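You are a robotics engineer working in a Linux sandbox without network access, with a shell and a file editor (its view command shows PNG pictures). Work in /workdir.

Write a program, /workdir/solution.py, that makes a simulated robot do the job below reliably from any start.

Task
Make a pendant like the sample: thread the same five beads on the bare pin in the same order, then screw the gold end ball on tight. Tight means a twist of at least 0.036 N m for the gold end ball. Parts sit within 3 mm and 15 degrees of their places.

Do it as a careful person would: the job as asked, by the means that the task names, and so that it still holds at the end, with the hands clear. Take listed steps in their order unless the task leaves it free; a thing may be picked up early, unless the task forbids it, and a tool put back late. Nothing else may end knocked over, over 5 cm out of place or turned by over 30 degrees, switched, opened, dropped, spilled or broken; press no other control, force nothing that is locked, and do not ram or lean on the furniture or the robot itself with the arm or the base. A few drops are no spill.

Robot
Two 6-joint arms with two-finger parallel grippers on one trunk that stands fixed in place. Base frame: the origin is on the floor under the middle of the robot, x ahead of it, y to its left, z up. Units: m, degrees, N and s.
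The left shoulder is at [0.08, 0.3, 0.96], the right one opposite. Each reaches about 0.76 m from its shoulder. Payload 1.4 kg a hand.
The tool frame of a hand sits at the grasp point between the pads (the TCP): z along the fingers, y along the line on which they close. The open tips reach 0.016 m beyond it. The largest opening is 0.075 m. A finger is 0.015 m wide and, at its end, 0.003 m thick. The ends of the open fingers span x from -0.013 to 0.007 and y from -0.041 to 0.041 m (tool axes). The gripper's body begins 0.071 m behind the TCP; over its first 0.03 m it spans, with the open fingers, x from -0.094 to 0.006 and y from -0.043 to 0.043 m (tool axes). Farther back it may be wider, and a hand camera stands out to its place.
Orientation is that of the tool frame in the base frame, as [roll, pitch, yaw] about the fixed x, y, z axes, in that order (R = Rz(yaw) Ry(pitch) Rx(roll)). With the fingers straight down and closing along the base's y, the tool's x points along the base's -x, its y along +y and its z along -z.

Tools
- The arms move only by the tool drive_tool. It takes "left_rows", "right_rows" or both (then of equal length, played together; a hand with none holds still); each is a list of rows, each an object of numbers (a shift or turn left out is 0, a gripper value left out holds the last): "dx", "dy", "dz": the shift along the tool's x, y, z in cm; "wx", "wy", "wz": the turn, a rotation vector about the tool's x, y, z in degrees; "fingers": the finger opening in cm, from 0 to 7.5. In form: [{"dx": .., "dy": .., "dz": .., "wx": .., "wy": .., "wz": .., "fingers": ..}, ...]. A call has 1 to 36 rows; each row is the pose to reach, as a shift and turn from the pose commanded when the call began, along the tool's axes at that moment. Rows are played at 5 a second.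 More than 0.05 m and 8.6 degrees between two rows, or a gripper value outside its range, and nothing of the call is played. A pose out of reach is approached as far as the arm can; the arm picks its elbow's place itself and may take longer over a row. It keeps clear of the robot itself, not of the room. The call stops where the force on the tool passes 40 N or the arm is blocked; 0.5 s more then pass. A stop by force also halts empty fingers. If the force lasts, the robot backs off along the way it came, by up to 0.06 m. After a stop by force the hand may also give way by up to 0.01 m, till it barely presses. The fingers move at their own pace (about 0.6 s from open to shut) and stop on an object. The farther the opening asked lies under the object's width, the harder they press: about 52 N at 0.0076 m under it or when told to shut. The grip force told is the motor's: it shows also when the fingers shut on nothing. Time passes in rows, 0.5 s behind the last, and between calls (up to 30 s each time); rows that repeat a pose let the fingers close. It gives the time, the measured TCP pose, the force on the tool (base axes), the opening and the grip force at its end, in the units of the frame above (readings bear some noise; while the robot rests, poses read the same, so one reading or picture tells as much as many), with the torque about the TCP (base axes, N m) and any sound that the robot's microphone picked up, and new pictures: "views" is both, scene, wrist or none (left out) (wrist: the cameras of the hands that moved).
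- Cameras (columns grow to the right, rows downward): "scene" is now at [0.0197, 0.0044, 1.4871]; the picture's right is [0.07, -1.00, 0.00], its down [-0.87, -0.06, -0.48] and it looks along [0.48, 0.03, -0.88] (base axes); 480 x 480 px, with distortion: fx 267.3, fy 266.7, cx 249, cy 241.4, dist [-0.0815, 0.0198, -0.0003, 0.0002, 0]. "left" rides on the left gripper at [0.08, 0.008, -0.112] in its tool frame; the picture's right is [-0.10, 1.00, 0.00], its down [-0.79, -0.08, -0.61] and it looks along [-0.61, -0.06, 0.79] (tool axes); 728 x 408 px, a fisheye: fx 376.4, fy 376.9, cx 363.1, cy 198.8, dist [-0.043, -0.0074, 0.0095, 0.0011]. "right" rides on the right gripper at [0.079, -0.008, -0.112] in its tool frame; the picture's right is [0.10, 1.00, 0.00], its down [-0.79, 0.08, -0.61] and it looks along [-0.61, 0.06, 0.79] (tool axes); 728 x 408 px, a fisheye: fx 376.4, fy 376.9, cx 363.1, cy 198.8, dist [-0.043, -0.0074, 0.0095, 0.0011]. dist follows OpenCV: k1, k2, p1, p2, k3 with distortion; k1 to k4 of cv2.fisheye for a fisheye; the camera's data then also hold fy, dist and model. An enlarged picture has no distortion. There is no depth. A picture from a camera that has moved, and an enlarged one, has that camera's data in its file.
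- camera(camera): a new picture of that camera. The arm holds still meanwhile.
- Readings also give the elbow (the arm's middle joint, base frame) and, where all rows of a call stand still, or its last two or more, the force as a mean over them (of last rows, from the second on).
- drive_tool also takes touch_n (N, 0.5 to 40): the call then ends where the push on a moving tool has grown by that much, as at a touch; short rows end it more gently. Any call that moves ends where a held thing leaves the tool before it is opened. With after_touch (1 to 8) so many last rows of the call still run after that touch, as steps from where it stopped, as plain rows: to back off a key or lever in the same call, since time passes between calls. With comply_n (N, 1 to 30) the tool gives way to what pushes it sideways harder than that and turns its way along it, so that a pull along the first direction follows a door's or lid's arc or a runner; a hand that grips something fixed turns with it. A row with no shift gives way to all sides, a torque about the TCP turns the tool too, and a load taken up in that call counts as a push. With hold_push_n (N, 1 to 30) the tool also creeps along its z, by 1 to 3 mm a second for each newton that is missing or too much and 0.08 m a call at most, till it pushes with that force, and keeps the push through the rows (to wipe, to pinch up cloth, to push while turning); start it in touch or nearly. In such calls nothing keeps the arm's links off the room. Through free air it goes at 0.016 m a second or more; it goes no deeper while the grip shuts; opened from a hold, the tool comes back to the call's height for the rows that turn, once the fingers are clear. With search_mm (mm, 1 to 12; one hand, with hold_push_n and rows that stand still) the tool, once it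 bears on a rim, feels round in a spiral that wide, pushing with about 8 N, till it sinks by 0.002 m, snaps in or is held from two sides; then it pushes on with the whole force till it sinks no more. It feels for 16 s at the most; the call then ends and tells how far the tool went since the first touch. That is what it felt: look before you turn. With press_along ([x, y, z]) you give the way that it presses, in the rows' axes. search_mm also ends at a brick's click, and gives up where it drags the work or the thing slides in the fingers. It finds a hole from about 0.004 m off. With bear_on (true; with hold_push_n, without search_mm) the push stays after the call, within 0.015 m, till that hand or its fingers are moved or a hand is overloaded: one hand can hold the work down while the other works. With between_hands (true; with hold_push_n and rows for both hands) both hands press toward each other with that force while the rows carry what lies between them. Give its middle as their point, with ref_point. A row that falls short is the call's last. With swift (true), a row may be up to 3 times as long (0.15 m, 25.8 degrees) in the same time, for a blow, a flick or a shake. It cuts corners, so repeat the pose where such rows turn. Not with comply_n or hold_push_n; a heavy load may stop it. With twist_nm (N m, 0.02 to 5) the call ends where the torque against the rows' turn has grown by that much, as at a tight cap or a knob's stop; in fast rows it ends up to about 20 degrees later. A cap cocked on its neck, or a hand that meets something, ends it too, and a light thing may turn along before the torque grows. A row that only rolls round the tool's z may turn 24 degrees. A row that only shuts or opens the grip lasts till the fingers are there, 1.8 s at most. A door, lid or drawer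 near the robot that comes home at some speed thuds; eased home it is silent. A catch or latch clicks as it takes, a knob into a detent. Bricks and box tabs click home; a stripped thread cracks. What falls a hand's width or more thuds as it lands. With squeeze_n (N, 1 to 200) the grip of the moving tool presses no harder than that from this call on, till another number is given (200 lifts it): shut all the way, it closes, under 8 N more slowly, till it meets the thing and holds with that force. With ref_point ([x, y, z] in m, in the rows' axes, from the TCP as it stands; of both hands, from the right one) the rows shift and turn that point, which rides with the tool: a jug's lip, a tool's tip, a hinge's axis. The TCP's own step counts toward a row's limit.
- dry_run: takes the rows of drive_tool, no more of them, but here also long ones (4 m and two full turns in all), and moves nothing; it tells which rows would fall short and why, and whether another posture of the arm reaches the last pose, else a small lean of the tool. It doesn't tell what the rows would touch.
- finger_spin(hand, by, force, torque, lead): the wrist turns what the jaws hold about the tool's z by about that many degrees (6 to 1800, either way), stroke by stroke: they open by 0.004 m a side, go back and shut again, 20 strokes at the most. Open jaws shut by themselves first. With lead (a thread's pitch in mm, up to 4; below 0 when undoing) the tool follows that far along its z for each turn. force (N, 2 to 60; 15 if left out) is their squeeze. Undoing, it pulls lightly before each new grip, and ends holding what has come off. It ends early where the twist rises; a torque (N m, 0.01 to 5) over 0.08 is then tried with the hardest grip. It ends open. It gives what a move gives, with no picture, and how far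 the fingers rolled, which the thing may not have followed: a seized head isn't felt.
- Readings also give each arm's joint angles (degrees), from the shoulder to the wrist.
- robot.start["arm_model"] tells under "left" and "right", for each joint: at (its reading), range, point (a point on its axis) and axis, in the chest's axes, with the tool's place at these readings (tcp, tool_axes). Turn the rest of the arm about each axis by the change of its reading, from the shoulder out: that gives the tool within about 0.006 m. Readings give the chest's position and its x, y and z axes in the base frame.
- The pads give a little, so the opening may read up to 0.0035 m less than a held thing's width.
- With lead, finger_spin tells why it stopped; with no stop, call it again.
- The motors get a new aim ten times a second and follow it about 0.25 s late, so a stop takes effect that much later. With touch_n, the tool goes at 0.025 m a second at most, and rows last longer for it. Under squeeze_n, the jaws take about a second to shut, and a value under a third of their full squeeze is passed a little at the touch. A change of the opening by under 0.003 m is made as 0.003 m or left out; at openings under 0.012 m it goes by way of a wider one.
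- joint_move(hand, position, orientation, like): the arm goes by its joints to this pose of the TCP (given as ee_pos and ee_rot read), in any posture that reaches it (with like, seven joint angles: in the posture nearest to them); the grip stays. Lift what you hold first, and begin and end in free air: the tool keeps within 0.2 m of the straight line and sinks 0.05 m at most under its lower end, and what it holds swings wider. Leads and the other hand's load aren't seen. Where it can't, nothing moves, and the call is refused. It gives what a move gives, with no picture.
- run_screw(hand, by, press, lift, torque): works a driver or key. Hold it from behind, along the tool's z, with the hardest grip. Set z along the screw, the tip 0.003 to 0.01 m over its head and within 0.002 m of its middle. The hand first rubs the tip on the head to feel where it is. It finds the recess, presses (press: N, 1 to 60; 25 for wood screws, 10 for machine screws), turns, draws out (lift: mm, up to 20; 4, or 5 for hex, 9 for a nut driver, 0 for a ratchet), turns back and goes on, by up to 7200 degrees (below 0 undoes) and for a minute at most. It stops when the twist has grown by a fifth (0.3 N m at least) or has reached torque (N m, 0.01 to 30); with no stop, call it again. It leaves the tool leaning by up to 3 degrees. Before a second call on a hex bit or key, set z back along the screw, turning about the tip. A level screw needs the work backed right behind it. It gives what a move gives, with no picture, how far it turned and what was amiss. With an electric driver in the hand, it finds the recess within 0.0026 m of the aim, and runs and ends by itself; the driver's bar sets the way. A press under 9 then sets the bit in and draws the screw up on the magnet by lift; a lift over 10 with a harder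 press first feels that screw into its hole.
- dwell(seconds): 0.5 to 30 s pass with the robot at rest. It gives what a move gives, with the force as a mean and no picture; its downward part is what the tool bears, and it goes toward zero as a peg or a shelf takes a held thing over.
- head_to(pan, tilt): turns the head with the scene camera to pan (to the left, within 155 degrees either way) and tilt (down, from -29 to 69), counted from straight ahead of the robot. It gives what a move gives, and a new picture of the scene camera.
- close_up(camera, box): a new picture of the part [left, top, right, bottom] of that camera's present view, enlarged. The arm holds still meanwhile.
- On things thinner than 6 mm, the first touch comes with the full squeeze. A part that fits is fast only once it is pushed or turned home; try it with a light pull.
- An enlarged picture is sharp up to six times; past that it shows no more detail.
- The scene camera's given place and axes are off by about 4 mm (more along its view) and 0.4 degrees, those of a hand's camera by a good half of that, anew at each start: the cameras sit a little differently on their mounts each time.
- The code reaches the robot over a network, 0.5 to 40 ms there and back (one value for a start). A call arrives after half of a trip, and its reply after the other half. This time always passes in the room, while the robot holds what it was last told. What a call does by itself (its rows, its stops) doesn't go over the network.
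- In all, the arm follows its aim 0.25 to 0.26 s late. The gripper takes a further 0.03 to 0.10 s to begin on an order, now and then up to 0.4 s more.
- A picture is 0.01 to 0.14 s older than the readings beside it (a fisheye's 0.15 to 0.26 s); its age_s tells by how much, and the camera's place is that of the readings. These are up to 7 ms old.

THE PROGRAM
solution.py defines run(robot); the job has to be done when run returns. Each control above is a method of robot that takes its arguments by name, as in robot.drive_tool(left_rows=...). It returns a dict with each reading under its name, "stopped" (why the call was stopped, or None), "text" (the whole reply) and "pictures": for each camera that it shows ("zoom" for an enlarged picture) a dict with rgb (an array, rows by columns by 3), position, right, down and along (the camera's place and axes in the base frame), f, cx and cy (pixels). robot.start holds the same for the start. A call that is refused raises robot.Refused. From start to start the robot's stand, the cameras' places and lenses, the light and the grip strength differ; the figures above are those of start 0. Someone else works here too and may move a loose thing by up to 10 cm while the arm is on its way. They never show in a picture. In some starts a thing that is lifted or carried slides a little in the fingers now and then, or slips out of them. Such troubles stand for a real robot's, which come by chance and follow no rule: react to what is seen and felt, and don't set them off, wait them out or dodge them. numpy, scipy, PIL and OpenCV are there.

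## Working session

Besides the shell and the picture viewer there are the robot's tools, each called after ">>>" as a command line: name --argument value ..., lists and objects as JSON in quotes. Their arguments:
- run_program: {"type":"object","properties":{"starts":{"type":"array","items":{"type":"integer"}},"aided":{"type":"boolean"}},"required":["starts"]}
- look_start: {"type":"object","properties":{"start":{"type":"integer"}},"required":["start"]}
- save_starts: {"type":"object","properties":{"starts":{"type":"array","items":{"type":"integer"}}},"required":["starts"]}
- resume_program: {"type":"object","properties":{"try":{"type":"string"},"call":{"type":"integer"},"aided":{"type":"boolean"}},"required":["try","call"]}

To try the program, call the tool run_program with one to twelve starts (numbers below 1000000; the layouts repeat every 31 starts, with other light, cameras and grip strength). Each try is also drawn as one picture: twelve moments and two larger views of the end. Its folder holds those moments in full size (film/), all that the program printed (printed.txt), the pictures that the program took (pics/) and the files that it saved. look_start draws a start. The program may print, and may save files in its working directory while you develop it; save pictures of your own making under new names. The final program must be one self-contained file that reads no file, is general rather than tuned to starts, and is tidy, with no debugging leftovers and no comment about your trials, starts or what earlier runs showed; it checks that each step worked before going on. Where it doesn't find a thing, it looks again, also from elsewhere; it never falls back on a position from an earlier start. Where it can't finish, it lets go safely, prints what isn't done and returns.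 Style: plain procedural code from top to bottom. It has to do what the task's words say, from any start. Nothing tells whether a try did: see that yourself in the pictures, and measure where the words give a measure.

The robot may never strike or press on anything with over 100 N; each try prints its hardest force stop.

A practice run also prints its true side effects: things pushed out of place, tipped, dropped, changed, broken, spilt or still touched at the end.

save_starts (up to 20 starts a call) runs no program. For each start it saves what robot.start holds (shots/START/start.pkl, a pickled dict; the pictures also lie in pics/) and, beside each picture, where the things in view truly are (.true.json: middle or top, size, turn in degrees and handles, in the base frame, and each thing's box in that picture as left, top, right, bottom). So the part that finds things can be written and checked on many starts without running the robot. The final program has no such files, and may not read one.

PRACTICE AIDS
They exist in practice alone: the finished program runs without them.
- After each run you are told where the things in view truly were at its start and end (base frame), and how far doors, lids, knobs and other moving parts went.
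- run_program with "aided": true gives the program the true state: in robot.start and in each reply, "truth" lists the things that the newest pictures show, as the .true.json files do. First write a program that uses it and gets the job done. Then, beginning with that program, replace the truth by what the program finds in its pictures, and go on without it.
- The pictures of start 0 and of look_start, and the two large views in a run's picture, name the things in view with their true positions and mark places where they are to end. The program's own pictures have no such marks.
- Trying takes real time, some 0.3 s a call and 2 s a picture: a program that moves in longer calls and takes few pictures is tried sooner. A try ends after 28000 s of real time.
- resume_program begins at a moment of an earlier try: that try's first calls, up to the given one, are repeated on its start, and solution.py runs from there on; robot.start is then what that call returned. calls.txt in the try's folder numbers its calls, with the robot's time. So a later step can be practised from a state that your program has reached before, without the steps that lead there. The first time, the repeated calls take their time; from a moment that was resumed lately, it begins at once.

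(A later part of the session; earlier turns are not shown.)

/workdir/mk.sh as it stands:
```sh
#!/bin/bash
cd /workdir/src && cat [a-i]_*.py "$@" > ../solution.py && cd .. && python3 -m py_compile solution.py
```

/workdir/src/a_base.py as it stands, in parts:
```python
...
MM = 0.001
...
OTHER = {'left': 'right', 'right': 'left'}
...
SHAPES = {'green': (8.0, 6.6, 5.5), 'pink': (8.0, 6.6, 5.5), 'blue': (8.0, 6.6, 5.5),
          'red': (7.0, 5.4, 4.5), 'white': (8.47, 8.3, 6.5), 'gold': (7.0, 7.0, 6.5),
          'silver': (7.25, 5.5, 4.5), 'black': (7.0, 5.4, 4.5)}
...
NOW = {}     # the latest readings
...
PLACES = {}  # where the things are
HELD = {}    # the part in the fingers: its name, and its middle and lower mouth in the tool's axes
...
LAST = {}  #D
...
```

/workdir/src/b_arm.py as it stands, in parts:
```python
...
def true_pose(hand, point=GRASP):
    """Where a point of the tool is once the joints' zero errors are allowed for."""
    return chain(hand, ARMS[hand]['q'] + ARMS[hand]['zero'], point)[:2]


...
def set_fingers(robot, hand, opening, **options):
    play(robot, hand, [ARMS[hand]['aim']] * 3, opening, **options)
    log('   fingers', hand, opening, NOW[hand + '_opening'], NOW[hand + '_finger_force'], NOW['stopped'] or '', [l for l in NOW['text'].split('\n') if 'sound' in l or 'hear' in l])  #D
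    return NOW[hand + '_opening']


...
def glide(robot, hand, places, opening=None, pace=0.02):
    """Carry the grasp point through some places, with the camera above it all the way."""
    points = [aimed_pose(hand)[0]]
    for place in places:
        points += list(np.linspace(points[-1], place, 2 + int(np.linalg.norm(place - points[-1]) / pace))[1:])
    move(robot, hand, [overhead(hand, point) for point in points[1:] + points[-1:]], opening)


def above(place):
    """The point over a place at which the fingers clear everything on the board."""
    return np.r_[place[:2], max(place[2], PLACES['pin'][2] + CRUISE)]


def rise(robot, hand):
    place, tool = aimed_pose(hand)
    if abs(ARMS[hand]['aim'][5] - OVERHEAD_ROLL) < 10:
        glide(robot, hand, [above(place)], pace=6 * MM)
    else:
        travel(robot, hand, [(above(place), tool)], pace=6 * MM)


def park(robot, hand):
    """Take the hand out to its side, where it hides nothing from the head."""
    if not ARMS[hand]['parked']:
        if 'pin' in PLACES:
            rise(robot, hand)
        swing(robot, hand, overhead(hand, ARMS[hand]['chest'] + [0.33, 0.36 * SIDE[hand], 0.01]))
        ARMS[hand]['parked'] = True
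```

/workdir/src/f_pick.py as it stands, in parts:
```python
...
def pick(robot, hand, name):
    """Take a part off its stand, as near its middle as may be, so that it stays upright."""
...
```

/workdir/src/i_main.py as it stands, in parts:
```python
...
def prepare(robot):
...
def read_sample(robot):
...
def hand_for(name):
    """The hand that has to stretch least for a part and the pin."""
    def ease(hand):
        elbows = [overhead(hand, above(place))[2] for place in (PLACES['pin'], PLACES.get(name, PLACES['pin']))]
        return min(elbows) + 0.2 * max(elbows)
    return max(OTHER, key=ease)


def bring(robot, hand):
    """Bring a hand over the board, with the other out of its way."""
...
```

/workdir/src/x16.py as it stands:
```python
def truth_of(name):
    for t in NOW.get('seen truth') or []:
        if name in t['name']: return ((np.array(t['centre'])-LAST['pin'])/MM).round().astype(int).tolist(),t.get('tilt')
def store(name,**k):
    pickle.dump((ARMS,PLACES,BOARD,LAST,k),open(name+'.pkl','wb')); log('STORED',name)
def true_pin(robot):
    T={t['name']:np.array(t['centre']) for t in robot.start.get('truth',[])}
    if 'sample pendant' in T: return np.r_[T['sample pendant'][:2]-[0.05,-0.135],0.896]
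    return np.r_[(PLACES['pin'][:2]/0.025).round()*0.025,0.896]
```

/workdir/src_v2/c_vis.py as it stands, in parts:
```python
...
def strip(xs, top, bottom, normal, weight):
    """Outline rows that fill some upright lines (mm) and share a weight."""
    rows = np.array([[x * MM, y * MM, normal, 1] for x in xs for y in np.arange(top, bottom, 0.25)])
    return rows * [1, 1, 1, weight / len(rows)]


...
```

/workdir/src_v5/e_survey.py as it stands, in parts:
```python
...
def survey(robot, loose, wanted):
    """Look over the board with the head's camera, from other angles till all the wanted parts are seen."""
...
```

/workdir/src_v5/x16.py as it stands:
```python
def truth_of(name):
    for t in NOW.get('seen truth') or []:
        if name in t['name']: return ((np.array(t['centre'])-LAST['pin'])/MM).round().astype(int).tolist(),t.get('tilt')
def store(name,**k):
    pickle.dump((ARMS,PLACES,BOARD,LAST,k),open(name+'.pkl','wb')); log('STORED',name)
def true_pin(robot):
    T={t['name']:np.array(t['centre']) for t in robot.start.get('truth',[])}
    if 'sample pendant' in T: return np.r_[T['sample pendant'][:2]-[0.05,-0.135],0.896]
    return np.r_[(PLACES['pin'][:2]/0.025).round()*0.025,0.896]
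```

>>> run_program --starts '[41,131,257,1003,5210,77777]'

```text
start 41: the program ran to its end; ended at 811 s after 540 calls; force stops 0; side effects: none; picture: runs/038_start41/film.png
truly, at the start (base frame, m): green glass bead middle [0.505, 0.16, 0.824], turned -90.0 degrees; fluted silver bead middle [0.425, -0.06, 0.823], turned -90.0 degrees; white pearl bead middle [0.43, 0.205, 0.825], turned -90.0 degrees; pink glass bead middle [0.505, 0.205, 0.824], turned -90.0 degrees; black glass bead middle [0.43, 0.115, 0.823], turned -90.0 degrees; gold end ball middle [0.425, -0.105, 0.826], turned -90.0 degrees; blue glass bead middle [0.43, 0.16, 0.824], turned -90.0 degrees; packing drawer middle [0.553, 0.3, 0.699], slid to 0.0 (shut 0.0, open 0.28); sample pendant middle [0.525, -0.085, 0.861], turned -90.0 degrees; bare pendant pin middle [0.475, 0.05, 0.857], turned -90.0 degrees; bead board middle [0.475, 0.05, 0.816], turned -90.0 degrees; red glass bead middle [0.425, -0.015, 0.823], turned -90.0 degrees; terminal enter key middle [0.651, -0.124, 0.827], slid to -0.0 (shut 0.0, open 0.002); terminal zero key middle [0.651, -0.1, 0.827], slid to -0.0 (shut 0.0, open 0.002); terminal nine key middle [0.672, -0.124, 0.827], slid to -0.0 (shut 0.0, open 0.002); terminal clear key middle [0.651, -0.076, 0.827], slid to -0.0 (shut 0.0, open 0.002)
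truly, at the end (base frame, m): green glass bead middle [0.475, 0.05, 0.841], turned -106.0 degrees; fluted silver bead middle [0.475, 0.05, 0.851], turned -82.0 degrees; white pearl bead middle [0.475, 0.05, 0.862], turned -107.0 degrees; pink glass bead middle [0.475, 0.05, 0.874], turned -116.0 degrees; black glass bead middle [0.475, 0.05, 0.884], turned -100.0 degrees; gold end ball middle [0.475, 0.05, 0.895], turned -166.0 degrees; blue glass bead middle [0.43, 0.16, 0.824], turned -90.0 degrees; packing drawer middle [0.553, 0.3, 0.699], slid to 0.0 (shut 0.0, open 0.28); bare pendant pin middle [0.475, 0.05, 0.857], turned -92.0 degrees; sample pendant middle [0.525, -0.085, 0.861], turned -90.0 degrees; bead board middle [0.475, 0.05, 0.816], turned -90.0 degrees; red glass bead middle [0.425, -0.015, 0.823], turned -90.0 degrees; terminal enter key middle [0.651, -0.124, 0.827], slid to -0.0 (shut 0.0, open 0.002); terminal zero key middle [0.651, -0.1, 0.827], slid to -0.0 (shut 0.0, open 0.002); terminal nine key middle [0.672, -0.124, 0.827], slid to -0.0 (shut 0.0, open 0.002)
truly, parts that move: packing drawer slides from 0 (shut) to 280 (open) mm: 0 at the start, 0 to 0 on the way, 0 at the end; terminal enter key slides from 0 (shut) to 2 (open) mm: -0 at the start, -0 to -0 on the way, -0 at the end; terminal zero key slides from 0 (shut) to 2 (open) mm: -0 at the start, -0 to -0 on the way, -0 at the end; terminal nine key slides from 0 (shut) to 2 (open) mm: -0 at the start, -0 to -0 on the way, -0 at the end; terminal clear key slides from 0 (shut) to 2 (open) mm: -0 at the start, -0 to -0 on the way, -0 at the end; terminal eight key slides from 0 (shut) to 2 (open) mm: -0 at the start, -0 to -0 on the way, -0 at the end; terminal six key slides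 from 0 (shut) to 2 (open) mm: -0 at the start, -0 to -0 on the way, -0 at the end; terminal seven key slides from 0 (shut) to 2 (open) mm: -0 at the start, -0 to -0 on the way, -0 at the end
Done: green, silver, white, pink, black and the gold ball, screwed tight.

start 131: the program ran to its end; ended at 848 s after 547 calls; force stops 0; side effects: none; picture: runs/038_start131/film.png
truly, at the start (base frame, m): green glass bead middle [0.555, 0.11, 0.824], turned -90.0 degrees; fluted silver bead middle [0.475, -0.11, 0.823], turned -90.0 degrees; white pearl bead middle [0.48, 0.155, 0.825], turned -90.0 degrees; pink glass bead middle [0.555, 0.155, 0.824], turned -90.0 degrees; black glass bead middle [0.48, 0.065, 0.823], turned -90.0 degrees; gold end ball middle [0.475, -0.155, 0.826], turned -90.0 degrees; blue glass bead middle [0.48, 0.11, 0.824], turned -90.0 degrees; sample pendant middle [0.575, -0.135, 0.861], turned -90.0 degrees; red glass bead middle [0.475, -0.065, 0.823], turned -90.0 degrees; packing drawer middle [0.603, 0.25, 0.699], slid to 0.0 (shut 0.0, open 0.28); bare pendant pin middle [0.525, 0.0, 0.857], turned -90.0 degrees; bead board middle [0.525, 0.0, 0.816], turned -90.0 degrees; terminal enter key middle [0.701, -0.174, 0.827], slid to -0.0 (shut 0.0, open 0.002); terminal zero key middle [0.701, -0.15, 0.827], slid to -0.0 (shut 0.0, open 0.002); terminal nine key middle [0.722, -0.174, 0.827], slid to -0.0 (shut 0.0, open 0.002); terminal clear key middle [0.701, -0.126, 0.827], slid to -0.0 (shut 0.0, open 0.002)
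truly, at the end (base frame, m): green glass bead middle [0.525, 0.0, 0.841], turned -105.0 degrees; fluted silver bead middle [0.526, 0.0, 0.851], turned -92.0 degrees; white pearl bead middle [0.525, 0.001, 0.862], turned -107.0 degrees; pink glass bead middle [0.525, 0.001, 0.874], turned -115.0 degrees; black glass bead middle [0.526, 0.0, 0.884], turned -108.0 degrees; gold end ball middle [0.525, 0.0, 0.895], turned -172.0 degrees; blue glass bead middle [0.48, 0.11, 0.824], turned -90.0 degrees; sample pendant middle [0.575, -0.135, 0.861], turned -90.0 degrees; red glass bead middle [0.475, -0.065, 0.823], turned -90.0 degrees; packing drawer middle [0.603, 0.25, 0.699], slid to 0.0 (shut 0.0, open 0.28); bare pendant pin middle [0.525, 0.0, 0.857], turned -92.0 degrees; bead board middle [0.525, 0.0, 0.816], turned -90.0 degrees; terminal enter key middle [0.701, -0.174, 0.827], slid to -0.0 (shut 0.0, open 0.002)
truly, parts that move: packing drawer slides from 0 (shut) to 280 (open) mm: 0 at the start, 0 to 0 on the way, 0 at the end; terminal enter key slides from 0 (shut) to 2 (open) mm: -0 at the start, -0 to -0 on the way, -0 at the end; terminal zero key slides from 0 (shut) to 2 (open) mm: -0 at the start, -0 to -0 on the way, -0 at the end; terminal nine key slides from 0 (shut) to 2 (open) mm: -0 at the start, -0 to -0 on the way, -0 at the end; terminal clear key slides from 0 (shut) to 2 (open) mm: -0 at the start, -0 to -0 on the way, -0 at the end; terminal eight key slides from 0 (shut) to 2 (open) mm: -0 at the start, -0 to -0 on the way, -0 at the end; terminal seven key slides from 0 (shut) to 2 (open) mm: -0 at the start, -0 to -0 on the way, -0 at the end; pink ring box lid turns from 0 (shut) to 100 (open) degrees: -0 at the start, -0 to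 -0 on the way, -0 at the end
Done: green, silver, white, pink, black and the gold ball, screwed tight.

start 257: the program ran to its end; ended at 735 s after 464 calls; force stops 0; side effects: none; picture: runs/038_start257/film.png
truly, at the start (base frame, m): green glass bead middle [0.455, 0.11, 0.824], turned -90.0 degrees; fluted silver bead middle [0.375, -0.11, 0.823], turned -90.0 degrees; white pearl bead middle [0.38, 0.155, 0.825], turned -90.0 degrees; pink glass bead middle [0.455, 0.155, 0.824], turned -90.0 degrees; black glass bead middle [0.38, 0.065, 0.823], turned -90.0 degrees; gold end ball middle [0.375, -0.155, 0.826], turned -90.0 degrees; sample pendant middle [0.475, -0.135, 0.861], turned -90.0 degrees; blue glass bead middle [0.38, 0.11, 0.824], turned -90.0 degrees; packing drawer middle [0.503, 0.25, 0.699], slid to 0.0 (shut 0.0, open 0.28); red glass bead middle [0.375, -0.065, 0.823], turned -90.0 degrees; terminal enter key middle [0.601, -0.174, 0.827], slid to -0.0 (shut 0.0, open 0.002); terminal zero key middle [0.601, -0.15, 0.827], slid to -0.0 (shut 0.0, open 0.002); terminal nine key middle [0.622, -0.174, 0.827], slid to -0.0 (shut 0.0, open 0.002); terminal clear key middle [0.601, -0.126, 0.827], slid to -0.0 (shut 0.0, open 0.002); terminal eight key middle [0.622, -0.15, 0.827], slid to -0.0 (shut 0.0, open 0.002); terminal six key middle [0.643, -0.174, 0.827], slid to -0.0 (shut 0.0, open 0.002)
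truly, at the end (base frame, m): green glass bead middle [0.426, 0.0, 0.841], turned -101.0 degrees; fluted silver bead middle [0.425, 0.001, 0.851], turned -91.0 degrees; white pearl bead middle [0.425, 0.0, 0.862], turned -102.0 degrees; pink glass bead middle [0.425, 0.0, 0.874], turned -113.0 degrees; black glass bead middle [0.425, 0.001, 0.884], turned -99.0 degrees; gold end ball middle [0.425, 0.0, 0.895], turned -164.0 degrees; sample pendant middle [0.475, -0.135, 0.861], turned -90.0 degrees; blue glass bead middle [0.38, 0.11, 0.824], turned -90.0 degrees; red glass bead middle [0.375, -0.065, 0.823], turned -90.0 degrees; packing drawer middle [0.503, 0.25, 0.699], slid to 0.0 (shut 0.0, open 0.28); terminal enter key middle [0.601, -0.174, 0.827], slid to -0.0 (shut 0.0, open 0.002); terminal zero key middle [0.601, -0.15, 0.827], slid to -0.0 (shut 0.0, open 0.002); terminal nine key middle [0.622, -0.174, 0.827], slid to -0.0 (shut 0.0, open 0.002); terminal clear key middle [0.601, -0.126, 0.827], slid to -0.0 (shut 0.0, open 0.002); terminal eight key middle [0.622, -0.15, 0.827], slid to -0.0 (shut 0.0, open 0.002); terminal six key middle [0.643, -0.174, 0.827], slid to -0.0 (shut 0.0, open 0.002)
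truly, parts that move: packing drawer slides from 0 (shut) to 280 (open) mm: 0 at the start, 0 to 0 on the way, 0 at the end; terminal enter key slides from 0 (shut) to 2 (open) mm: -0 at the start, -0 to -0 on the way, -0 at the end; terminal zero key slides from 0 (shut) to 2 (open) mm: -0 at the start, -0 to -0 on the way, -0 at the end; terminal nine key slides from 0 (shut) to 2 (open) mm: -0 at the start, -0 to -0 on the way, -0 at the end; terminal clear key slides from 0 (shut) to 2 (open) mm: -0 at the start, -0 to -0 on the way, -0 at the end; terminal eight key slides from 0 (shut) to 2 (open) mm: -0 at the start, -0 to -0 on the way, -0 at the end; terminal six key slides from 0 (shut) to 2 (open) mm: -0 at the start, -0 to -0 on the way, -0 at the end; terminal seven key slides from 0 (shut) to 2 (open) mm: -0 at the start, -0 to -0 on the way, -0 at the end
Done: green, silver, white, pink, black and the gold ball, screwed tight.

start 1003: the program ran to its end; ended at 780 s after 511 calls; force stops 0; side effects: none; picture: runs/038_start1003/film.png
truly, at the start (base frame, m): green glass bead middle [0.455, 0.16, 0.824], turned -90.0 degrees; fluted silver bead middle [0.375, -0.06, 0.823], turned -90.0 degrees; white pearl bead middle [0.38, 0.205, 0.825], turned -90.0 degrees; pink glass bead middle [0.455, 0.205, 0.824], turned -90.0 degrees; black glass bead middle [0.38, 0.115, 0.823], turned -90.0 degrees; gold end ball middle [0.375, -0.105, 0.826], turned -90.0 degrees; blue glass bead middle [0.38, 0.16, 0.824], turned -90.0 degrees; packing drawer middle [0.503, 0.3, 0.699], slid to 0.0 (shut 0.0, open 0.28); sample pendant middle [0.475, -0.085, 0.861], turned -90.0 degrees; bare pendant pin middle [0.425, 0.05,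 0.857], turned -90.0 degrees; bead board middle [0.425, 0.05, 0.816], turned -90.0 degrees; terminal enter key middle [0.601, -0.124, 0.827], slid to -0.0 (shut 0.0, open 0.002); terminal nine key middle [0.622, -0.124, 0.827], slid to -0.0 (shut 0.0, open 0.002); terminal zero key middle [0.601, -0.1, 0.827], slid to -0.0 (shut 0.0, open 0.002); red glass bead middle [0.375, -0.015, 0.823], turned -90.0 degrees; terminal eight key middle [0.622, -0.1, 0.827], slid to -0.0 (shut 0.0, open 0.002)
truly, at the end (base frame, m): green glass bead middle [0.425, 0.05, 0.841], turned -103.0 degrees; fluted silver bead middle [0.425, 0.051, 0.851], turned -82.0 degrees; white pearl bead middle [0.425, 0.05, 0.862], turned -105.0 degrees; pink glass bead middle [0.425, 0.05, 0.874], turned -116.0 degrees; black glass bead middle [0.425, 0.051, 0.884], turned -98.0 degrees; gold end ball middle [0.425, 0.05, 0.895], turned -167.0 degrees; blue glass bead middle [0.38, 0.16, 0.824], turned -90.0 degrees; sample pendant middle [0.475, -0.085, 0.861], turned -90.0 degrees; packing drawer middle [0.503, 0.3, 0.699], slid to 0.0 (shut 0.0, open 0.28); bare pendant pin middle [0.425, 0.05, 0.857], turned -92.0 degrees; bead board middle [0.425, 0.05, 0.816], turned -90.0 degrees; red glass bead middle [0.375, -0.015, 0.823], turned -90.0 degrees; terminal enter key middle [0.601, -0.124, 0.827], slid to -0.0 (shut 0.0, open 0.002); terminal zero key middle [0.601, -0.1, 0.827], slid to -0.0 (shut 0.0, open 0.002); terminal nine key middle [0.622, -0.124, 0.827], slid to -0.0 (shut 0.0, open 0.002); terminal eight key middle [0.622, -0.1, 0.827], slid to -0.0 (shut 0.0, open 0.002)
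truly, parts that move: packing drawer slides from 0 (shut) to 280 (open) mm: 0 at the start, 0 to 0 on the way, 0 at the end; terminal enter key slides from 0 (shut) to 2 (open) mm: -0 at the start, -0 to -0 on the way, -0 at the end; terminal nine key slides from 0 (shut) to 2 (open) mm: -0 at the start, -0 to -0 on the way, -0 at the end; terminal zero key slides from 0 (shut) to 2 (open) mm: -0 at the start, -0 to -0 on the way, -0 at the end; terminal eight key slides from 0 (shut) to 2 (open) mm: -0 at the start, -0 to -0 on the way, -0 at the end; terminal six key slides from 0 (shut) to 2 (open) mm: -0 at the start, -0 to -0 on the way, -0 at the end; terminal clear key slides from 0 (shut) to 2 (open) mm: -0 at the start, -0 to -0 on the way, -0 at the end; terminal five key slides from 0 (shut) to 2 (open) mm: -0 at the start, -0 to -0 on the way, -0 at the end
Done: green, silver, white, pink, black and the gold ball, screwed tight.

start 5210: the program ran to its end; ended at 751 s after 491 calls; force stops 0; side effects: none; picture: runs/038_start5210/film.png
truly, at the start (base frame, m): green glass bead middle [0.455, 0.16, 0.824], turned -90.0 degrees; fluted silver bead middle [0.375, -0.06, 0.823], turned -90.0 degrees; white pearl bead middle [0.38, 0.205, 0.825], turned -90.0 degrees; pink glass bead middle [0.455, 0.205, 0.824], turned -90.0 degrees; black glass bead middle [0.38, 0.115, 0.823], turned -90.0 degrees; gold end ball middle [0.375, -0.105, 0.826], turned -90.0 degrees; blue glass bead middle [0.38, 0.16, 0.824], turned -90.0 degrees; packing drawer middle [0.503, 0.3, 0.699], slid to 0.0 (shut 0.0, open 0.28); sample pendant middle [0.475, -0.085, 0.861], turned -90.0 degrees; bare pendant pin middle [0.425, 0.05, 0.857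], turned -90.0 degrees; bead board middle [0.425, 0.05, 0.816], turned -90.0 degrees; terminal enter key middle [0.601, -0.124, 0.827], slid to -0.0 (shut 0.0, open 0.002); terminal zero key middle [0.601, -0.1, 0.827], slid to -0.0 (shut 0.0, open 0.002); terminal nine key middle [0.622, -0.124, 0.827], slid to -0.0 (shut 0.0, open 0.002); red glass bead middle [0.375, -0.015, 0.823], turned -90.0 degrees; terminal eight key middle [0.622, -0.1, 0.827], slid to -0.0 (shut 0.0, open 0.002)
truly, at the end (base frame, m): green glass bead middle [0.425, 0.05, 0.841], turned -103.0 degrees; fluted silver bead middle [0.425, 0.05, 0.851], turned -83.0 degrees; white pearl bead middle [0.425, 0.05, 0.862], turned -105.0 degrees; pink glass bead middle [0.425, 0.05, 0.874], turned -117.0 degrees; black glass bead middle [0.425, 0.05, 0.884], turned -100.0 degrees; gold end ball middle [0.425, 0.05, 0.895], turned -174.0 degrees; blue glass bead middle [0.38, 0.16, 0.824], turned -90.0 degrees; sample pendant middle [0.475, -0.085, 0.861], turned -90.0 degrees; packing drawer middle [0.503, 0.3, 0.699], slid to 0.0 (shut 0.0, open 0.28); bare pendant pin middle [0.425, 0.05, 0.857], turned -92.0 degrees; bead board middle [0.425, 0.05, 0.816], turned -90.0 degrees; red glass bead middle [0.375, -0.015, 0.823], turned -90.0 degrees; terminal enter key middle [0.601, -0.124, 0.827], slid to -0.0 (shut 0.0, open 0.002); terminal zero key middle [0.601, -0.1, 0.827], slid to -0.0 (shut 0.0, open 0.002); terminal nine key middle [0.622, -0.124, 0.827], slid to -0.0 (shut 0.0, open 0.002); terminal eight key middle [0.622, -0.1, 0.827], slid to -0.0 (shut 0.0, open 0.002)
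truly, parts that move: packing drawer slides from 0 (shut) to 280 (open) mm: 0 at the start, 0 to 0 on the way, 0 at the end; terminal enter key slides from 0 (shut) to 2 (open) mm: -0 at the start, -0 to -0 on the way, -0 at the end; terminal zero key slides from 0 (shut) to 2 (open) mm: -0 at the start, -0 to -0 on the way, -0 at the end; terminal nine key slides from 0 (shut) to 2 (open) mm: -0 at the start, -0 to -0 on the way, -0 at the end; terminal eight key slides from 0 (shut) to 2 (open) mm: -0 at the start, -0 to -0 on the way, -0 at the end; terminal six key slides from 0 (shut) to 2 (open) mm: -0 at the start, -0 to -0 on the way, -0 at the end; terminal clear key slides from 0 (shut) to 2 (open) mm: -0 at the start, -0 to -0 on the way, -0 at the end; terminal five key slides from 0 (shut) to 2 (open) mm: -0 at the start, -0 to -0 on the way, -0 at the end
Done: green, silver, white, pink, black and the gold ball, screwed tight.

start 77777: the program ran to its end; ended at 835 s after 556 calls; force stops 0; side effects: none; picture: runs/038_start77777/film.png
truly, at the start (base frame, m): green glass bead middle [0.505, 0.11, 0.824], turned -90.0 degrees; fluted silver bead middle [0.425, -0.11, 0.823], turned -90.0 degrees; white pearl bead middle [0.43, 0.155, 0.825], turned -90.0 degrees; pink glass bead middle [0.505, 0.155, 0.824], turned -90.0 degrees; black glass bead middle [0.43, 0.065, 0.823], turned -90.0 degrees; gold end ball middle [0.425, -0.155, 0.826], turned -90.0 degrees; blue glass bead middle [0.43, 0.11, 0.824], turned -90.0 degrees; sample pendant middle [0.525, -0.135, 0.861], turned -90.0 degrees; red glass bead middle [0.425, -0.065, 0.823], turned -90.0 degrees; packing drawer middle [0.553, 0.25, 0.699], slid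 to 0.0 (shut 0.0, open 0.28); terminal enter key middle [0.651, -0.174, 0.827], slid to -0.0 (shut 0.0, open 0.002); terminal zero key middle [0.651, -0.15, 0.827], slid to -0.0 (shut 0.0, open 0.002); terminal nine key middle [0.672, -0.174, 0.827], slid to -0.0 (shut 0.0, open 0.002); terminal clear key middle [0.651, -0.126, 0.827], slid to -0.0 (shut 0.0, open 0.002); bare pendant pin middle [0.475, 0.0, 0.857], turned -90.0 degrees; bead board middle [0.475, 0.0, 0.816], turned -90.0 degrees
truly, at the end (base frame, m): green glass bead middle [0.475, 0.0, 0.841], turned -102.0 degrees; fluted silver bead middle [0.475, 0.0, 0.851], turned -103.0 degrees; white pearl bead middle [0.475, 0.0, 0.862], turned -105.0 degrees; pink glass bead middle [0.475, 0.0, 0.874], turned -113.0 degrees; black glass bead middle [0.475, 0.0, 0.884], turned -98.0 degrees; gold end ball middle [0.475, 0.0, 0.895], turned -162.0 degrees; blue glass bead middle [0.43, 0.11, 0.824], turned -90.0 degrees; sample pendant middle [0.525, -0.135, 0.861], turned -90.0 degrees; red glass bead middle [0.425, -0.065, 0.823], turned -90.0 degrees; packing drawer middle [0.553, 0.25, 0.699], slid to 0.0 (shut 0.0, open 0.28); terminal enter key middle [0.651, -0.174, 0.827], slid to -0.0 (shut 0.0, open 0.002); bare pendant pin middle [0.475, 0.0, 0.857], turned -92.0 degrees; terminal zero key middle [0.651, -0.15, 0.827], slid to -0.0 (shut 0.0, open 0.002); bead board middle [0.475, 0.0, 0.816], turned -90.0 degrees; terminal nine key middle [0.672, -0.174, 0.827], slid to -0.0 (shut 0.0, open 0.002); terminal clear key middle [0.651, -0.126, 0.827], slid to -0.0 (shut 0.0, open 0.002)
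truly, parts that move: packing drawer slides from 0 (shut) to 280 (open) mm: 0 at the start, 0 to 0 on the way, 0 at the end; terminal enter key slides from 0 (shut) to 2 (open) mm: -0 at the start, -0 to -0 on the way, -0 at the end; terminal zero key slides from 0 (shut) to 2 (open) mm: -0 at the start, -0 to -0 on the way, -0 at the end; terminal nine key slides from 0 (shut) to 2 (open) mm: -0 at the start, -0 to -0 on the way, -0 at the end; terminal clear key slides from 0 (shut) to 2 (open) mm: -0 at the start, -0 to -0 on the way, -0 at the end; terminal eight key slides from 0 (shut) to 2 (open) mm: -0 at the start, -0 to -0 on the way, -0 at the end; terminal seven key slides from 0 (shut) to 2 (open) mm: -0 at the start, -0 to -0 on the way, -0 at the end; pink ring box lid turns from 0 (shut) to 100 (open) degrees: -0 at the start, -0 to -0 on the way, -0 at the end
Done: green, silver, white, pink, black and the gold ball, screwed tight.
```

```bash
cd /workdir && rm -rf src_v5 && cp -r src src_v5
cat > marg.py <<'EOF'
import sys,re,glob,numpy as np
def nums(s): return [float(x) for x in re.findall(r'-?\d+\.?\d*',s.replace('np.float64','').replace('np.float32',''))]
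M={}
def add(k,v,d): M.setdefault(k,[]).append((v,d))
for pat in sys.argv[1:]:
  for d in sorted(glob.glob('/workdir/runs/'+pat+'*')):
    t=d.split('_start')[1]; L=[l[7:].strip() for l in open(d+'/dbg.txt').read().split('\n')]
    st=[l for l in L if l.startswith('stack')]
    for k,l in enumerate(st):
        n=nums(l); key='sample' if k==0 else 'final'
        add(key+' ball',n[0],t); add(key+' misfit',n[1],t); add(key+' lead',round(n[2]-n[1],2),t)
    picks=0; tw=[]
    for l in L:
        n=nums(l)
        if l.startswith('mount'): add('mount scale',round(n[3],3),t); add('mount shift',round(np.linalg.norm(n[:3]),1),t)
        if l.startswith('survey'): add('survey '+l.split()[1],n[-1],t)
        if l.startswith('holder ['): add('holder' if abs(n[0])>100 else 'register holder',n[-1],t)
        if l.startswith('holder [') and abs(n[0])<100: add('register dz',n[2],t)
        if l.startswith('board'): add('board ratio',round(n[0]/n[1],2),t)
        if l.startswith('first'): add('first score',n[0],t); add('first off',round(np.hypot(n[1],n[2]),1),t); picks=0
        if l.startswith('pick'): picks+=1; add('pick score',n[4],t)
        if l.startswith('gripped'): add('picks',picks,t)
        if l.startswith('pin '): add('pin holder',n[2],t); add('pin z',n[3],t); add('lean',round(np.hypot(n[4],n[5]),1),t); add('tip',n[6],t); add('pin off',round(np.hypot(n[0],n[1]),1),t)
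        if l.startswith('gap'): add('land holder',nums(l.split('holder')[1])[0],t); add('held score',nums(l.split('held')[1])[3],t)
        if l.startswith('mouth'): add('mouth',n[0],t); add('tilt',round(np.hypot(n[1],n[2])),t)
        if l.startswith('RESULT'): add('release score',n[-3],t); add('release off',round(np.hypot(*n[-2:]),1),t)
        if l.startswith('ball '): add('ball score',n[0],t)
        if l.startswith('STROKE'): tw.append(n[1] if len(n)>1 else None)
        if l.startswith('TROUBLE'): print(t,l)
    add('fails',sum(l.startswith('FAILED') for l in L),t); add('lost grips',tw.count(None),t); tw=[x for x in tw if x is not None]
    if len(tw)>8: add('strokes',len(tw),t); add('free max',max(tw[:-3]),t); add('tight',tw[-1],t)
for k,v in M.items():
    v.sort(); print(f'{k:16s} n={len(v):3d} low',' '.join(f'{a}({b})' for a,b in v[:2]),'| med',v[len(v)//2][0],'| high',' '.join(f'{a}({b})' for a,b in v[-2:]))
EOF
python3 marg.py 037 038 | grep -v TROUBLE
```

```text
sample ball      n= 18 low 0.34(24) 0.36(1003) | med 0.42 | high 0.52(16) 0.53(19)
sample misfit    n= 18 low 0.29(19) 0.34(8) | med 0.43 | high 0.7(27) 0.73(5210)
sample lead      n= 18 low 0.18(27) 0.25(22) | med 0.35 | high 0.47(77777) 0.49(8)
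mount scale      n= 36 low 0.962(12) 0.964(77777) | med 1.002 | high 1.035(10) 1.046(257)
mount shift      n= 36 low 1.3(5210) 1.4(24) | med 3.8 | high 6.9(77777) 7.0(257)
board ratio      n= 88 low 0.99(10) 0.99(12) | med 1.0 | high 1.19(257) 1.19(257)
holder           n= 70 low 0.61(24) 0.63(14) | med 0.71 | high 0.81(19) 0.81(23)
survey green     n= 18 low 0.58(22) 0.59(27) | med 0.65 | high 0.67(257) 0.69(12)
survey pink      n= 18 low 0.57(22) 0.62(10) | med 0.67 | high 0.7(14) 0.71(12)
survey blue      n= 21 low 0.64(22) 0.65(27) | med 0.69 | high 0.73(24) 0.74(14)
survey red       n= 21 low 0.6(22) 0.61(27) | med 0.65 | high 0.69(12) 0.7(11)
survey white     n= 18 low 0.7(22) 0.74(10) | med 0.79 | high 0.83(15) 0.84(12)
survey gold      n= 18 low 0.48(27) 0.5(22) | med 0.56 | high 0.61(12) 0.62(24)
survey silver    n= 18 low 0.44(27) 0.44(5210) | med 0.52 | high 0.55(24) 0.56(77777)
survey black     n= 18 low 0.4(1003) 0.4(16) | med 0.46 | high 0.49(24) 0.51(12)
register holder  n= 33 low 0.44(10) 0.57(131) | med 0.73 | high 0.78(1003) 0.79(15)
register dz      n= 33 low -4.08(11) -3.63(10) | med -0.01 | high 2.9(22) 3.63(16)
first score      n=108 low 0.51(1003) 0.52(19) | med 0.75 | high 0.85(15) 0.86(16)
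first off        n=108 low 0.3(24) 0.4(8) | med 3.2 | high 7.9(10) 8.4(27)
pick score       n=464 low 0.54(77777) 0.56(5210) | med 0.73 | high 0.82(16) 0.82(27)
picks            n=108 low 2(10) 2(1003) | med 4 | high 13(77777) 15(12)
pin holder       n=128 low 0.64(131) 0.65(11) | med 0.72 | high 0.79(27) 0.8(12)
pin z            n=128 low -4.2(131) -3.4(19) | med -0.6 | high 3.0(16) 5.6(10)
lean             n=128 low 0.2(14) 0.2(27) | med 0.8 | high 2.4(16) 3.8(10)
tip              n=128 low 0.24(10) 0.25(10) | med 0.64 | high 0.73(77777) 0.73(77777)
pin off          n=128 low 0.1(131) 0.1(15) | med 1.1 | high 4.4(10) 4.7(10)
mouth            n= 90 low 0.5(1003) 0.51(15) | med 0.61 | high 0.69(27) 0.7(16)
tilt             n= 90 low 0(11) 0(15) | med 1 | high 7(10) 8(1003)
land holder      n=1304 low 0.54(16) 0.55(41) | med 0.71 | high 0.82(8) 0.83(14)
held score       n=1304 low 0.4(23) 0.41(257) | med 0.53 | high 0.64(12) 0.65(22)
release score    n=107 low 0.52(19) 0.54(131) | med 0.7 | high 0.79(41) 0.8(16)
release off      n=107 low 0.1(23) 0.2(11) | med 1.7 | high 6.1(16) 6.2(16)
fails            n= 18 low 0(1003) 0(11) | med 1 | high 2(24) 2(41)
lost grips       n= 18 low 0(10) 0(1003) | med 0 | high 0(8) 1(131)
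ball score       n=560 low 0.33(257) 0.34(16) | med 0.43 | high 0.51(5210) 0.51(5210)
strokes          n= 16 low 10(16) 18(11) | med 21 | high 21(5210) 21(8)
free max         n= 16 low 0.052(14) 0.053(11) | med 0.06 | high 0.073(1003) 0.075(12)
tight            n= 16 low 0.04(11) 0.068(16) | med 0.135 | high 0.165(22) 0.178(5210)
final ball       n= 14 low 0.56(22) 0.57(23) | med 0.59 | high 0.61(8) 0.64(14)
final misfit     n= 14 low 0.32(24) 0.45(8) | med 0.64 | high 0.85(41) 0.88(15)
final lead       n= 14 low 0.24(23) 0.25(41) | med 0.31 | high 0.41(8) 0.47(24)
```

```bash
cd /workdir && cat > src/x17.py <<'EOF'
def run(robot):
    prepare(robot); order=read_sample(robot); LAST['pin']=true_pin(robot)
    names=order+['gold','blue','red']
    for hand in reversed(dict.fromkeys(map(hand_for, names))): bring(robot, hand)
    for k,name in enumerate(names):
        try:
            hand=hand_for(name); bring(robot,hand); pick(robot,hand,name); o=HELD['origin']
            share=(0.3,0.55,0.0)[k%3]
            if share: rise(robot,hand); glide(robot,hand,[above(o+(PLACES['pin']-o)*share*[1,1,0])])
            at=true_pose(hand)[0]
            set_fingers(robot,hand,0.03); HELD.clear(); robot.dwell(seconds=2); rise(robot,hand)
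            r=robot.camera(camera='scene'); NOW['seen truth']=r['truth']+robot.camera(camera=hand)['truth']
            print(name,'from',((at-LAST['pin'])/MM).round().tolist(),'to',truth_of(name))
        except Trouble as t: print(name,t)
    for h in OTHER: park(robot,h)
    store('dropped')
    survey(robot,SHAPES,[])
EOF
./mk.sh x16.py x17.py
```

```text
(no output)
```

>>> run_program --starts '[0,5]' --aided true

```text
start 0: the program ran to its end; ended at 329 s after 182 calls; force stops 0; side effects: none; picture: runs/039_start0/film.png
truly, at the start (base frame, m): green glass bead middle [0.455, 0.11, 0.824], turned -90.0 degrees; fluted silver bead middle [0.375, -0.11, 0.823], turned -90.0 degrees; white pearl bead middle [0.38, 0.155, 0.825], turned -90.0 degrees; pink glass bead middle [0.455, 0.155, 0.824], turned -90.0 degrees; black glass bead middle [0.38, 0.065, 0.823], turned -90.0 degrees; gold end ball middle [0.375, -0.155, 0.826], turned -90.0 degrees; sample pendant middle [0.475, -0.135, 0.861], turned -90.0 degrees; blue glass bead middle [0.38, 0.11, 0.824], turned -90.0 degrees; packing drawer middle [0.503, 0.25, 0.699], slid to 0.0 (shut 0.0, open 0.28); red glass bead middle [0.375, -0.065, 0.823], turned -90.0 degrees; terminal enter key middle [0.601, -0.174, 0.827], slid to -0.0 (shut 0.0, open 0.002); terminal zero key middle [0.601, -0.15, 0.827], slid to -0.0 (shut 0.0, open 0.002); terminal nine key middle [0.622, -0.174, 0.827], slid to -0.0 (shut 0.0, open 0.002); terminal clear key middle [0.601, -0.126, 0.827], slid to -0.0 (shut 0.0, open 0.002); terminal eight key middle [0.622, -0.15, 0.827], slid to -0.0 (shut 0.0, open 0.002); terminal six key middle [0.643, -0.174, 0.827], slid to -0.0 (shut 0.0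, open 0.002)
truly, at the end (base frame, m): green glass bead middle [0.446, 0.08, 0.814], turned -93.0 degrees; fluted silver bead middle [0.403, -0.052, 0.813], turned -91.0 degrees; white pearl bead middle [0.355, 0.185, 0.817], turned -160.0 degrees; pink glass bead middle [0.392, 0.136, 0.814], turned -114.0 degrees; black glass bead middle [0.406, 0.036, 0.813], turned -90.0 degrees; gold end ball middle [0.357, -0.173, 0.816], turned 1.0 degrees; sample pendant middle [0.475, -0.135, 0.861], turned -90.0 degrees; blue glass bead middle [0.394, 0.08, 0.814], turned -90.0 degrees; packing drawer middle [0.503, 0.25, 0.699], slid to 0.0 (shut 0.0, open 0.28); terminal enter key middle [0.601, -0.174, 0.827], slid to -0.0 (shut 0.0, open 0.002); terminal zero key middle [0.601, -0.15, 0.827], slid to -0.0 (shut 0.0, open 0.002); terminal nine key middle [0.622, -0.174, 0.827], slid to -0.0 (shut 0.0, open 0.002); terminal clear key middle [0.601, -0.126, 0.827], slid to -0.0 (shut 0.0, open 0.002); terminal eight key middle [0.622, -0.15, 0.827], slid to -0.0 (shut 0.0, open 0.002); terminal six key middle [0.643, -0.174, 0.827], slid to -0.0 (shut 0.0, open 0.002); bare pendant pin middle [0.425, 0.0, 0.857], turned -90.0 degrees
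truly, parts that move: packing drawer slides from 0 (shut) to 280 (open) mm: 0 at the start, 0 to 0 on the way, 0 at the end; terminal enter key slides from 0 (shut) to 2 (open) mm: -0 at the start, -0 to -0 on the way, -0 at the end; terminal zero key slides from 0 (shut) to 2 (open) mm: -0 at the start, -0 to -0 on the way, -0 at the end; terminal nine key slides from 0 (shut) to 2 (open) mm: -0 at the start, -0 to -0 on the way, -0 at the end; terminal clear key slides from 0 (shut) to 2 (open) mm: -0 at the start, -0 to -0 on the way, -0 at the end; terminal eight key slides from 0 (shut) to 2 (open) mm: -0 at the start, -0 to -0 on the way, -0 at the end; terminal six key slides from 0 (shut) to 2 (open) mm: -0 at the start, -0 to -0 on the way, -0 at the end; terminal seven key slides from 0 (shut) to 2 (open) mm: -0 at the start, -0 to -0 on the way, -0 at the end
green from [15.0, 73.0, 35.0] to ([21, 80, -82], 0)
silver from [-27.0, -53.0, 37.0] to ([-22, -52, -83], 0)
white from [-50.0, 153.0, -51.0] to ([-70, 185, -79], 69)
pink from [17.0, 105.0, 37.0] to ([-33, 136, -82], 180)
black from [-25.0, 26.0, 38.0] to ([-19, 36, -83], 0)
gold from [-57.0, -162.0, -53.0] to ([-68, -173, -80], 180)
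blue from [-36.0, 74.0, 37.0] to ([-31, 80, -82], 0)
red from [-28.0, -32.0, 38.0] to None

start 5: the program ran to its end; ended at 334 s after 188 calls; force stops 0; side effects: pe pink on the floor; picture: runs/039_start5/film.png
truly, at the start (base frame, m): green glass bead middle [0.455, 0.06, 0.824], turned -90.0 degrees; fluted silver bead middle [0.375, -0.16, 0.823], turned -90.0 degrees; white pearl bead middle [0.38, 0.105, 0.825], turned -90.0 degrees; pink glass bead middle [0.455, 0.105, 0.824], turned -90.0 degrees; black glass bead middle [0.38, 0.015, 0.823], turned -90.0 degrees; gold end ball middle [0.375, -0.205, 0.826], turned -90.0 degrees; sample pendant middle [0.475, -0.185, 0.861], turned -90.0 degrees; red glass bead middle [0.375, -0.115, 0.823], turned -90.0 degrees; terminal enter key middle [0.601, -0.224, 0.827], slid to -0.0 (shut 0.0, open 0.002); terminal zero key middle [0.601, -0.2, 0.827], slid to -0.0 (shut 0.0, open 0.002); packing drawer middle [0.503, 0.2, 0.699], slid to 0.0 (shut 0.0, open 0.28); terminal nine key middle [0.622, -0.224, 0.827], slid to -0.0 (shut 0.0, open 0.002); terminal clear key middle [0.601, -0.176, 0.827], slid to -0.0 (shut 0.0, open 0.002); blue glass bead middle [0.38, 0.06, 0.824], turned -90.0 degrees; terminal eight key middle [0.622, -0.2, 0.827], slid to -0.0 (shut 0.0, open 0.002); bare pendant pin middle [0.425, -0.05, 0.857], turned -90.0 degrees
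truly, at the end (base frame, m): green glass bead middle [0.446, 0.031, 0.814], turned -93.0 degrees; fluted silver bead middle [0.4, -0.102, 0.813], turned -87.0 degrees; white pearl bead middle [0.36, 0.123, 0.815], turned -174.0 degrees; black glass bead middle [0.402, -0.015, 0.813], turned -87.0 degrees; gold end ball middle [0.354, -0.207, 0.815], turned -59.0 degrees; sample pendant middle [0.475, -0.185, 0.861], turned -90.0 degrees; red glass bead middle [0.401, -0.088, 0.815], turned -86.0 degrees; terminal enter key middle [0.601, -0.224, 0.827], slid to -0.0 (shut 0.0, open 0.002); bare pendant pin middle [0.425, -0.05, 0.857], turned -90.0 degrees; terminal zero key middle [0.601, -0.2, 0.827], slid to -0.0 (shut 0.0, open 0.002); terminal nine key middle [0.622, -0.224, 0.827], slid to -0.0 (shut 0.0, open 0.002); bead board middle [0.425, -0.05, 0.816], turned -90.0 degrees; terminal clear key middle [0.601, -0.176, 0.827], slid to -0.0 (shut 0.0, open 0.002); terminal eight key middle [0.622, -0.2, 0.827], slid to -0.0 (shut 0.0, open 0.002); packing drawer middle [0.503, 0.2, 0.699], slid to 0.0 (shut 0.0, open 0.28); blue glass bead middle [0.391, 0.029, 0.814], turned -93.0 degrees
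truly, parts that move: terminal enter key slides from 0 (shut) to 2 (open) mm: -0 at the start, -0 to -0 on the way, -0 at the end; terminal zero key slides from 0 (shut) to 2 (open) mm: -0 at the start, -0 to -0 on the way, -0 at the end; packing drawer slides from 0 (shut) to 280 (open) mm: 0 at the start, 0 to 0 on the way, 0 at the end; terminal nine key slides from 0 (shut) to 2 (open) mm: -0 at the start, -0 to -0 on the way, -0 at the end; terminal clear key slides from 0 (shut) to 2 (open) mm: -0 at the start, -0 to -0 on the way, -0 at the end; terminal eight key slides from 0 (shut) to 2 (open) mm: -0 at the start, -0 to -0 on the way, -0 at the end; terminal seven key slides from 0 (shut) to 2 (open) mm: -0 at the start, -0 to -0 on the way, -0 at the end; pink ring box lid turns from 0 (shut) to 100 (open) degrees: -0 at the start, -0 to -0 on the way, -0 at the end
green from [22.0, 82.0, 34.0] to ([21, 81, -82], 0)
silver from [-19.0, -48.0, 34.0] to ([-25, -52, -83], 0)
white from [-47.0, 162.0, -56.0] to ([-65, 173, -81], 180)
pink from [22.0, 114.0, 34.0] to ([-625, 268, -891], 180)
black from [-17.0, 37.0, 30.0] to ([-23, 35, -83], 0)
gold from [-46.0, -154.0, -53.0] to ([-71, -157, -81], 111)
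blue from [-27.0, 83.0, 28.0] to ([-34, 79, -82], 0)
red from [-19.0, -27.0, 33.0] to ([-24, -38, -81], 26)
```

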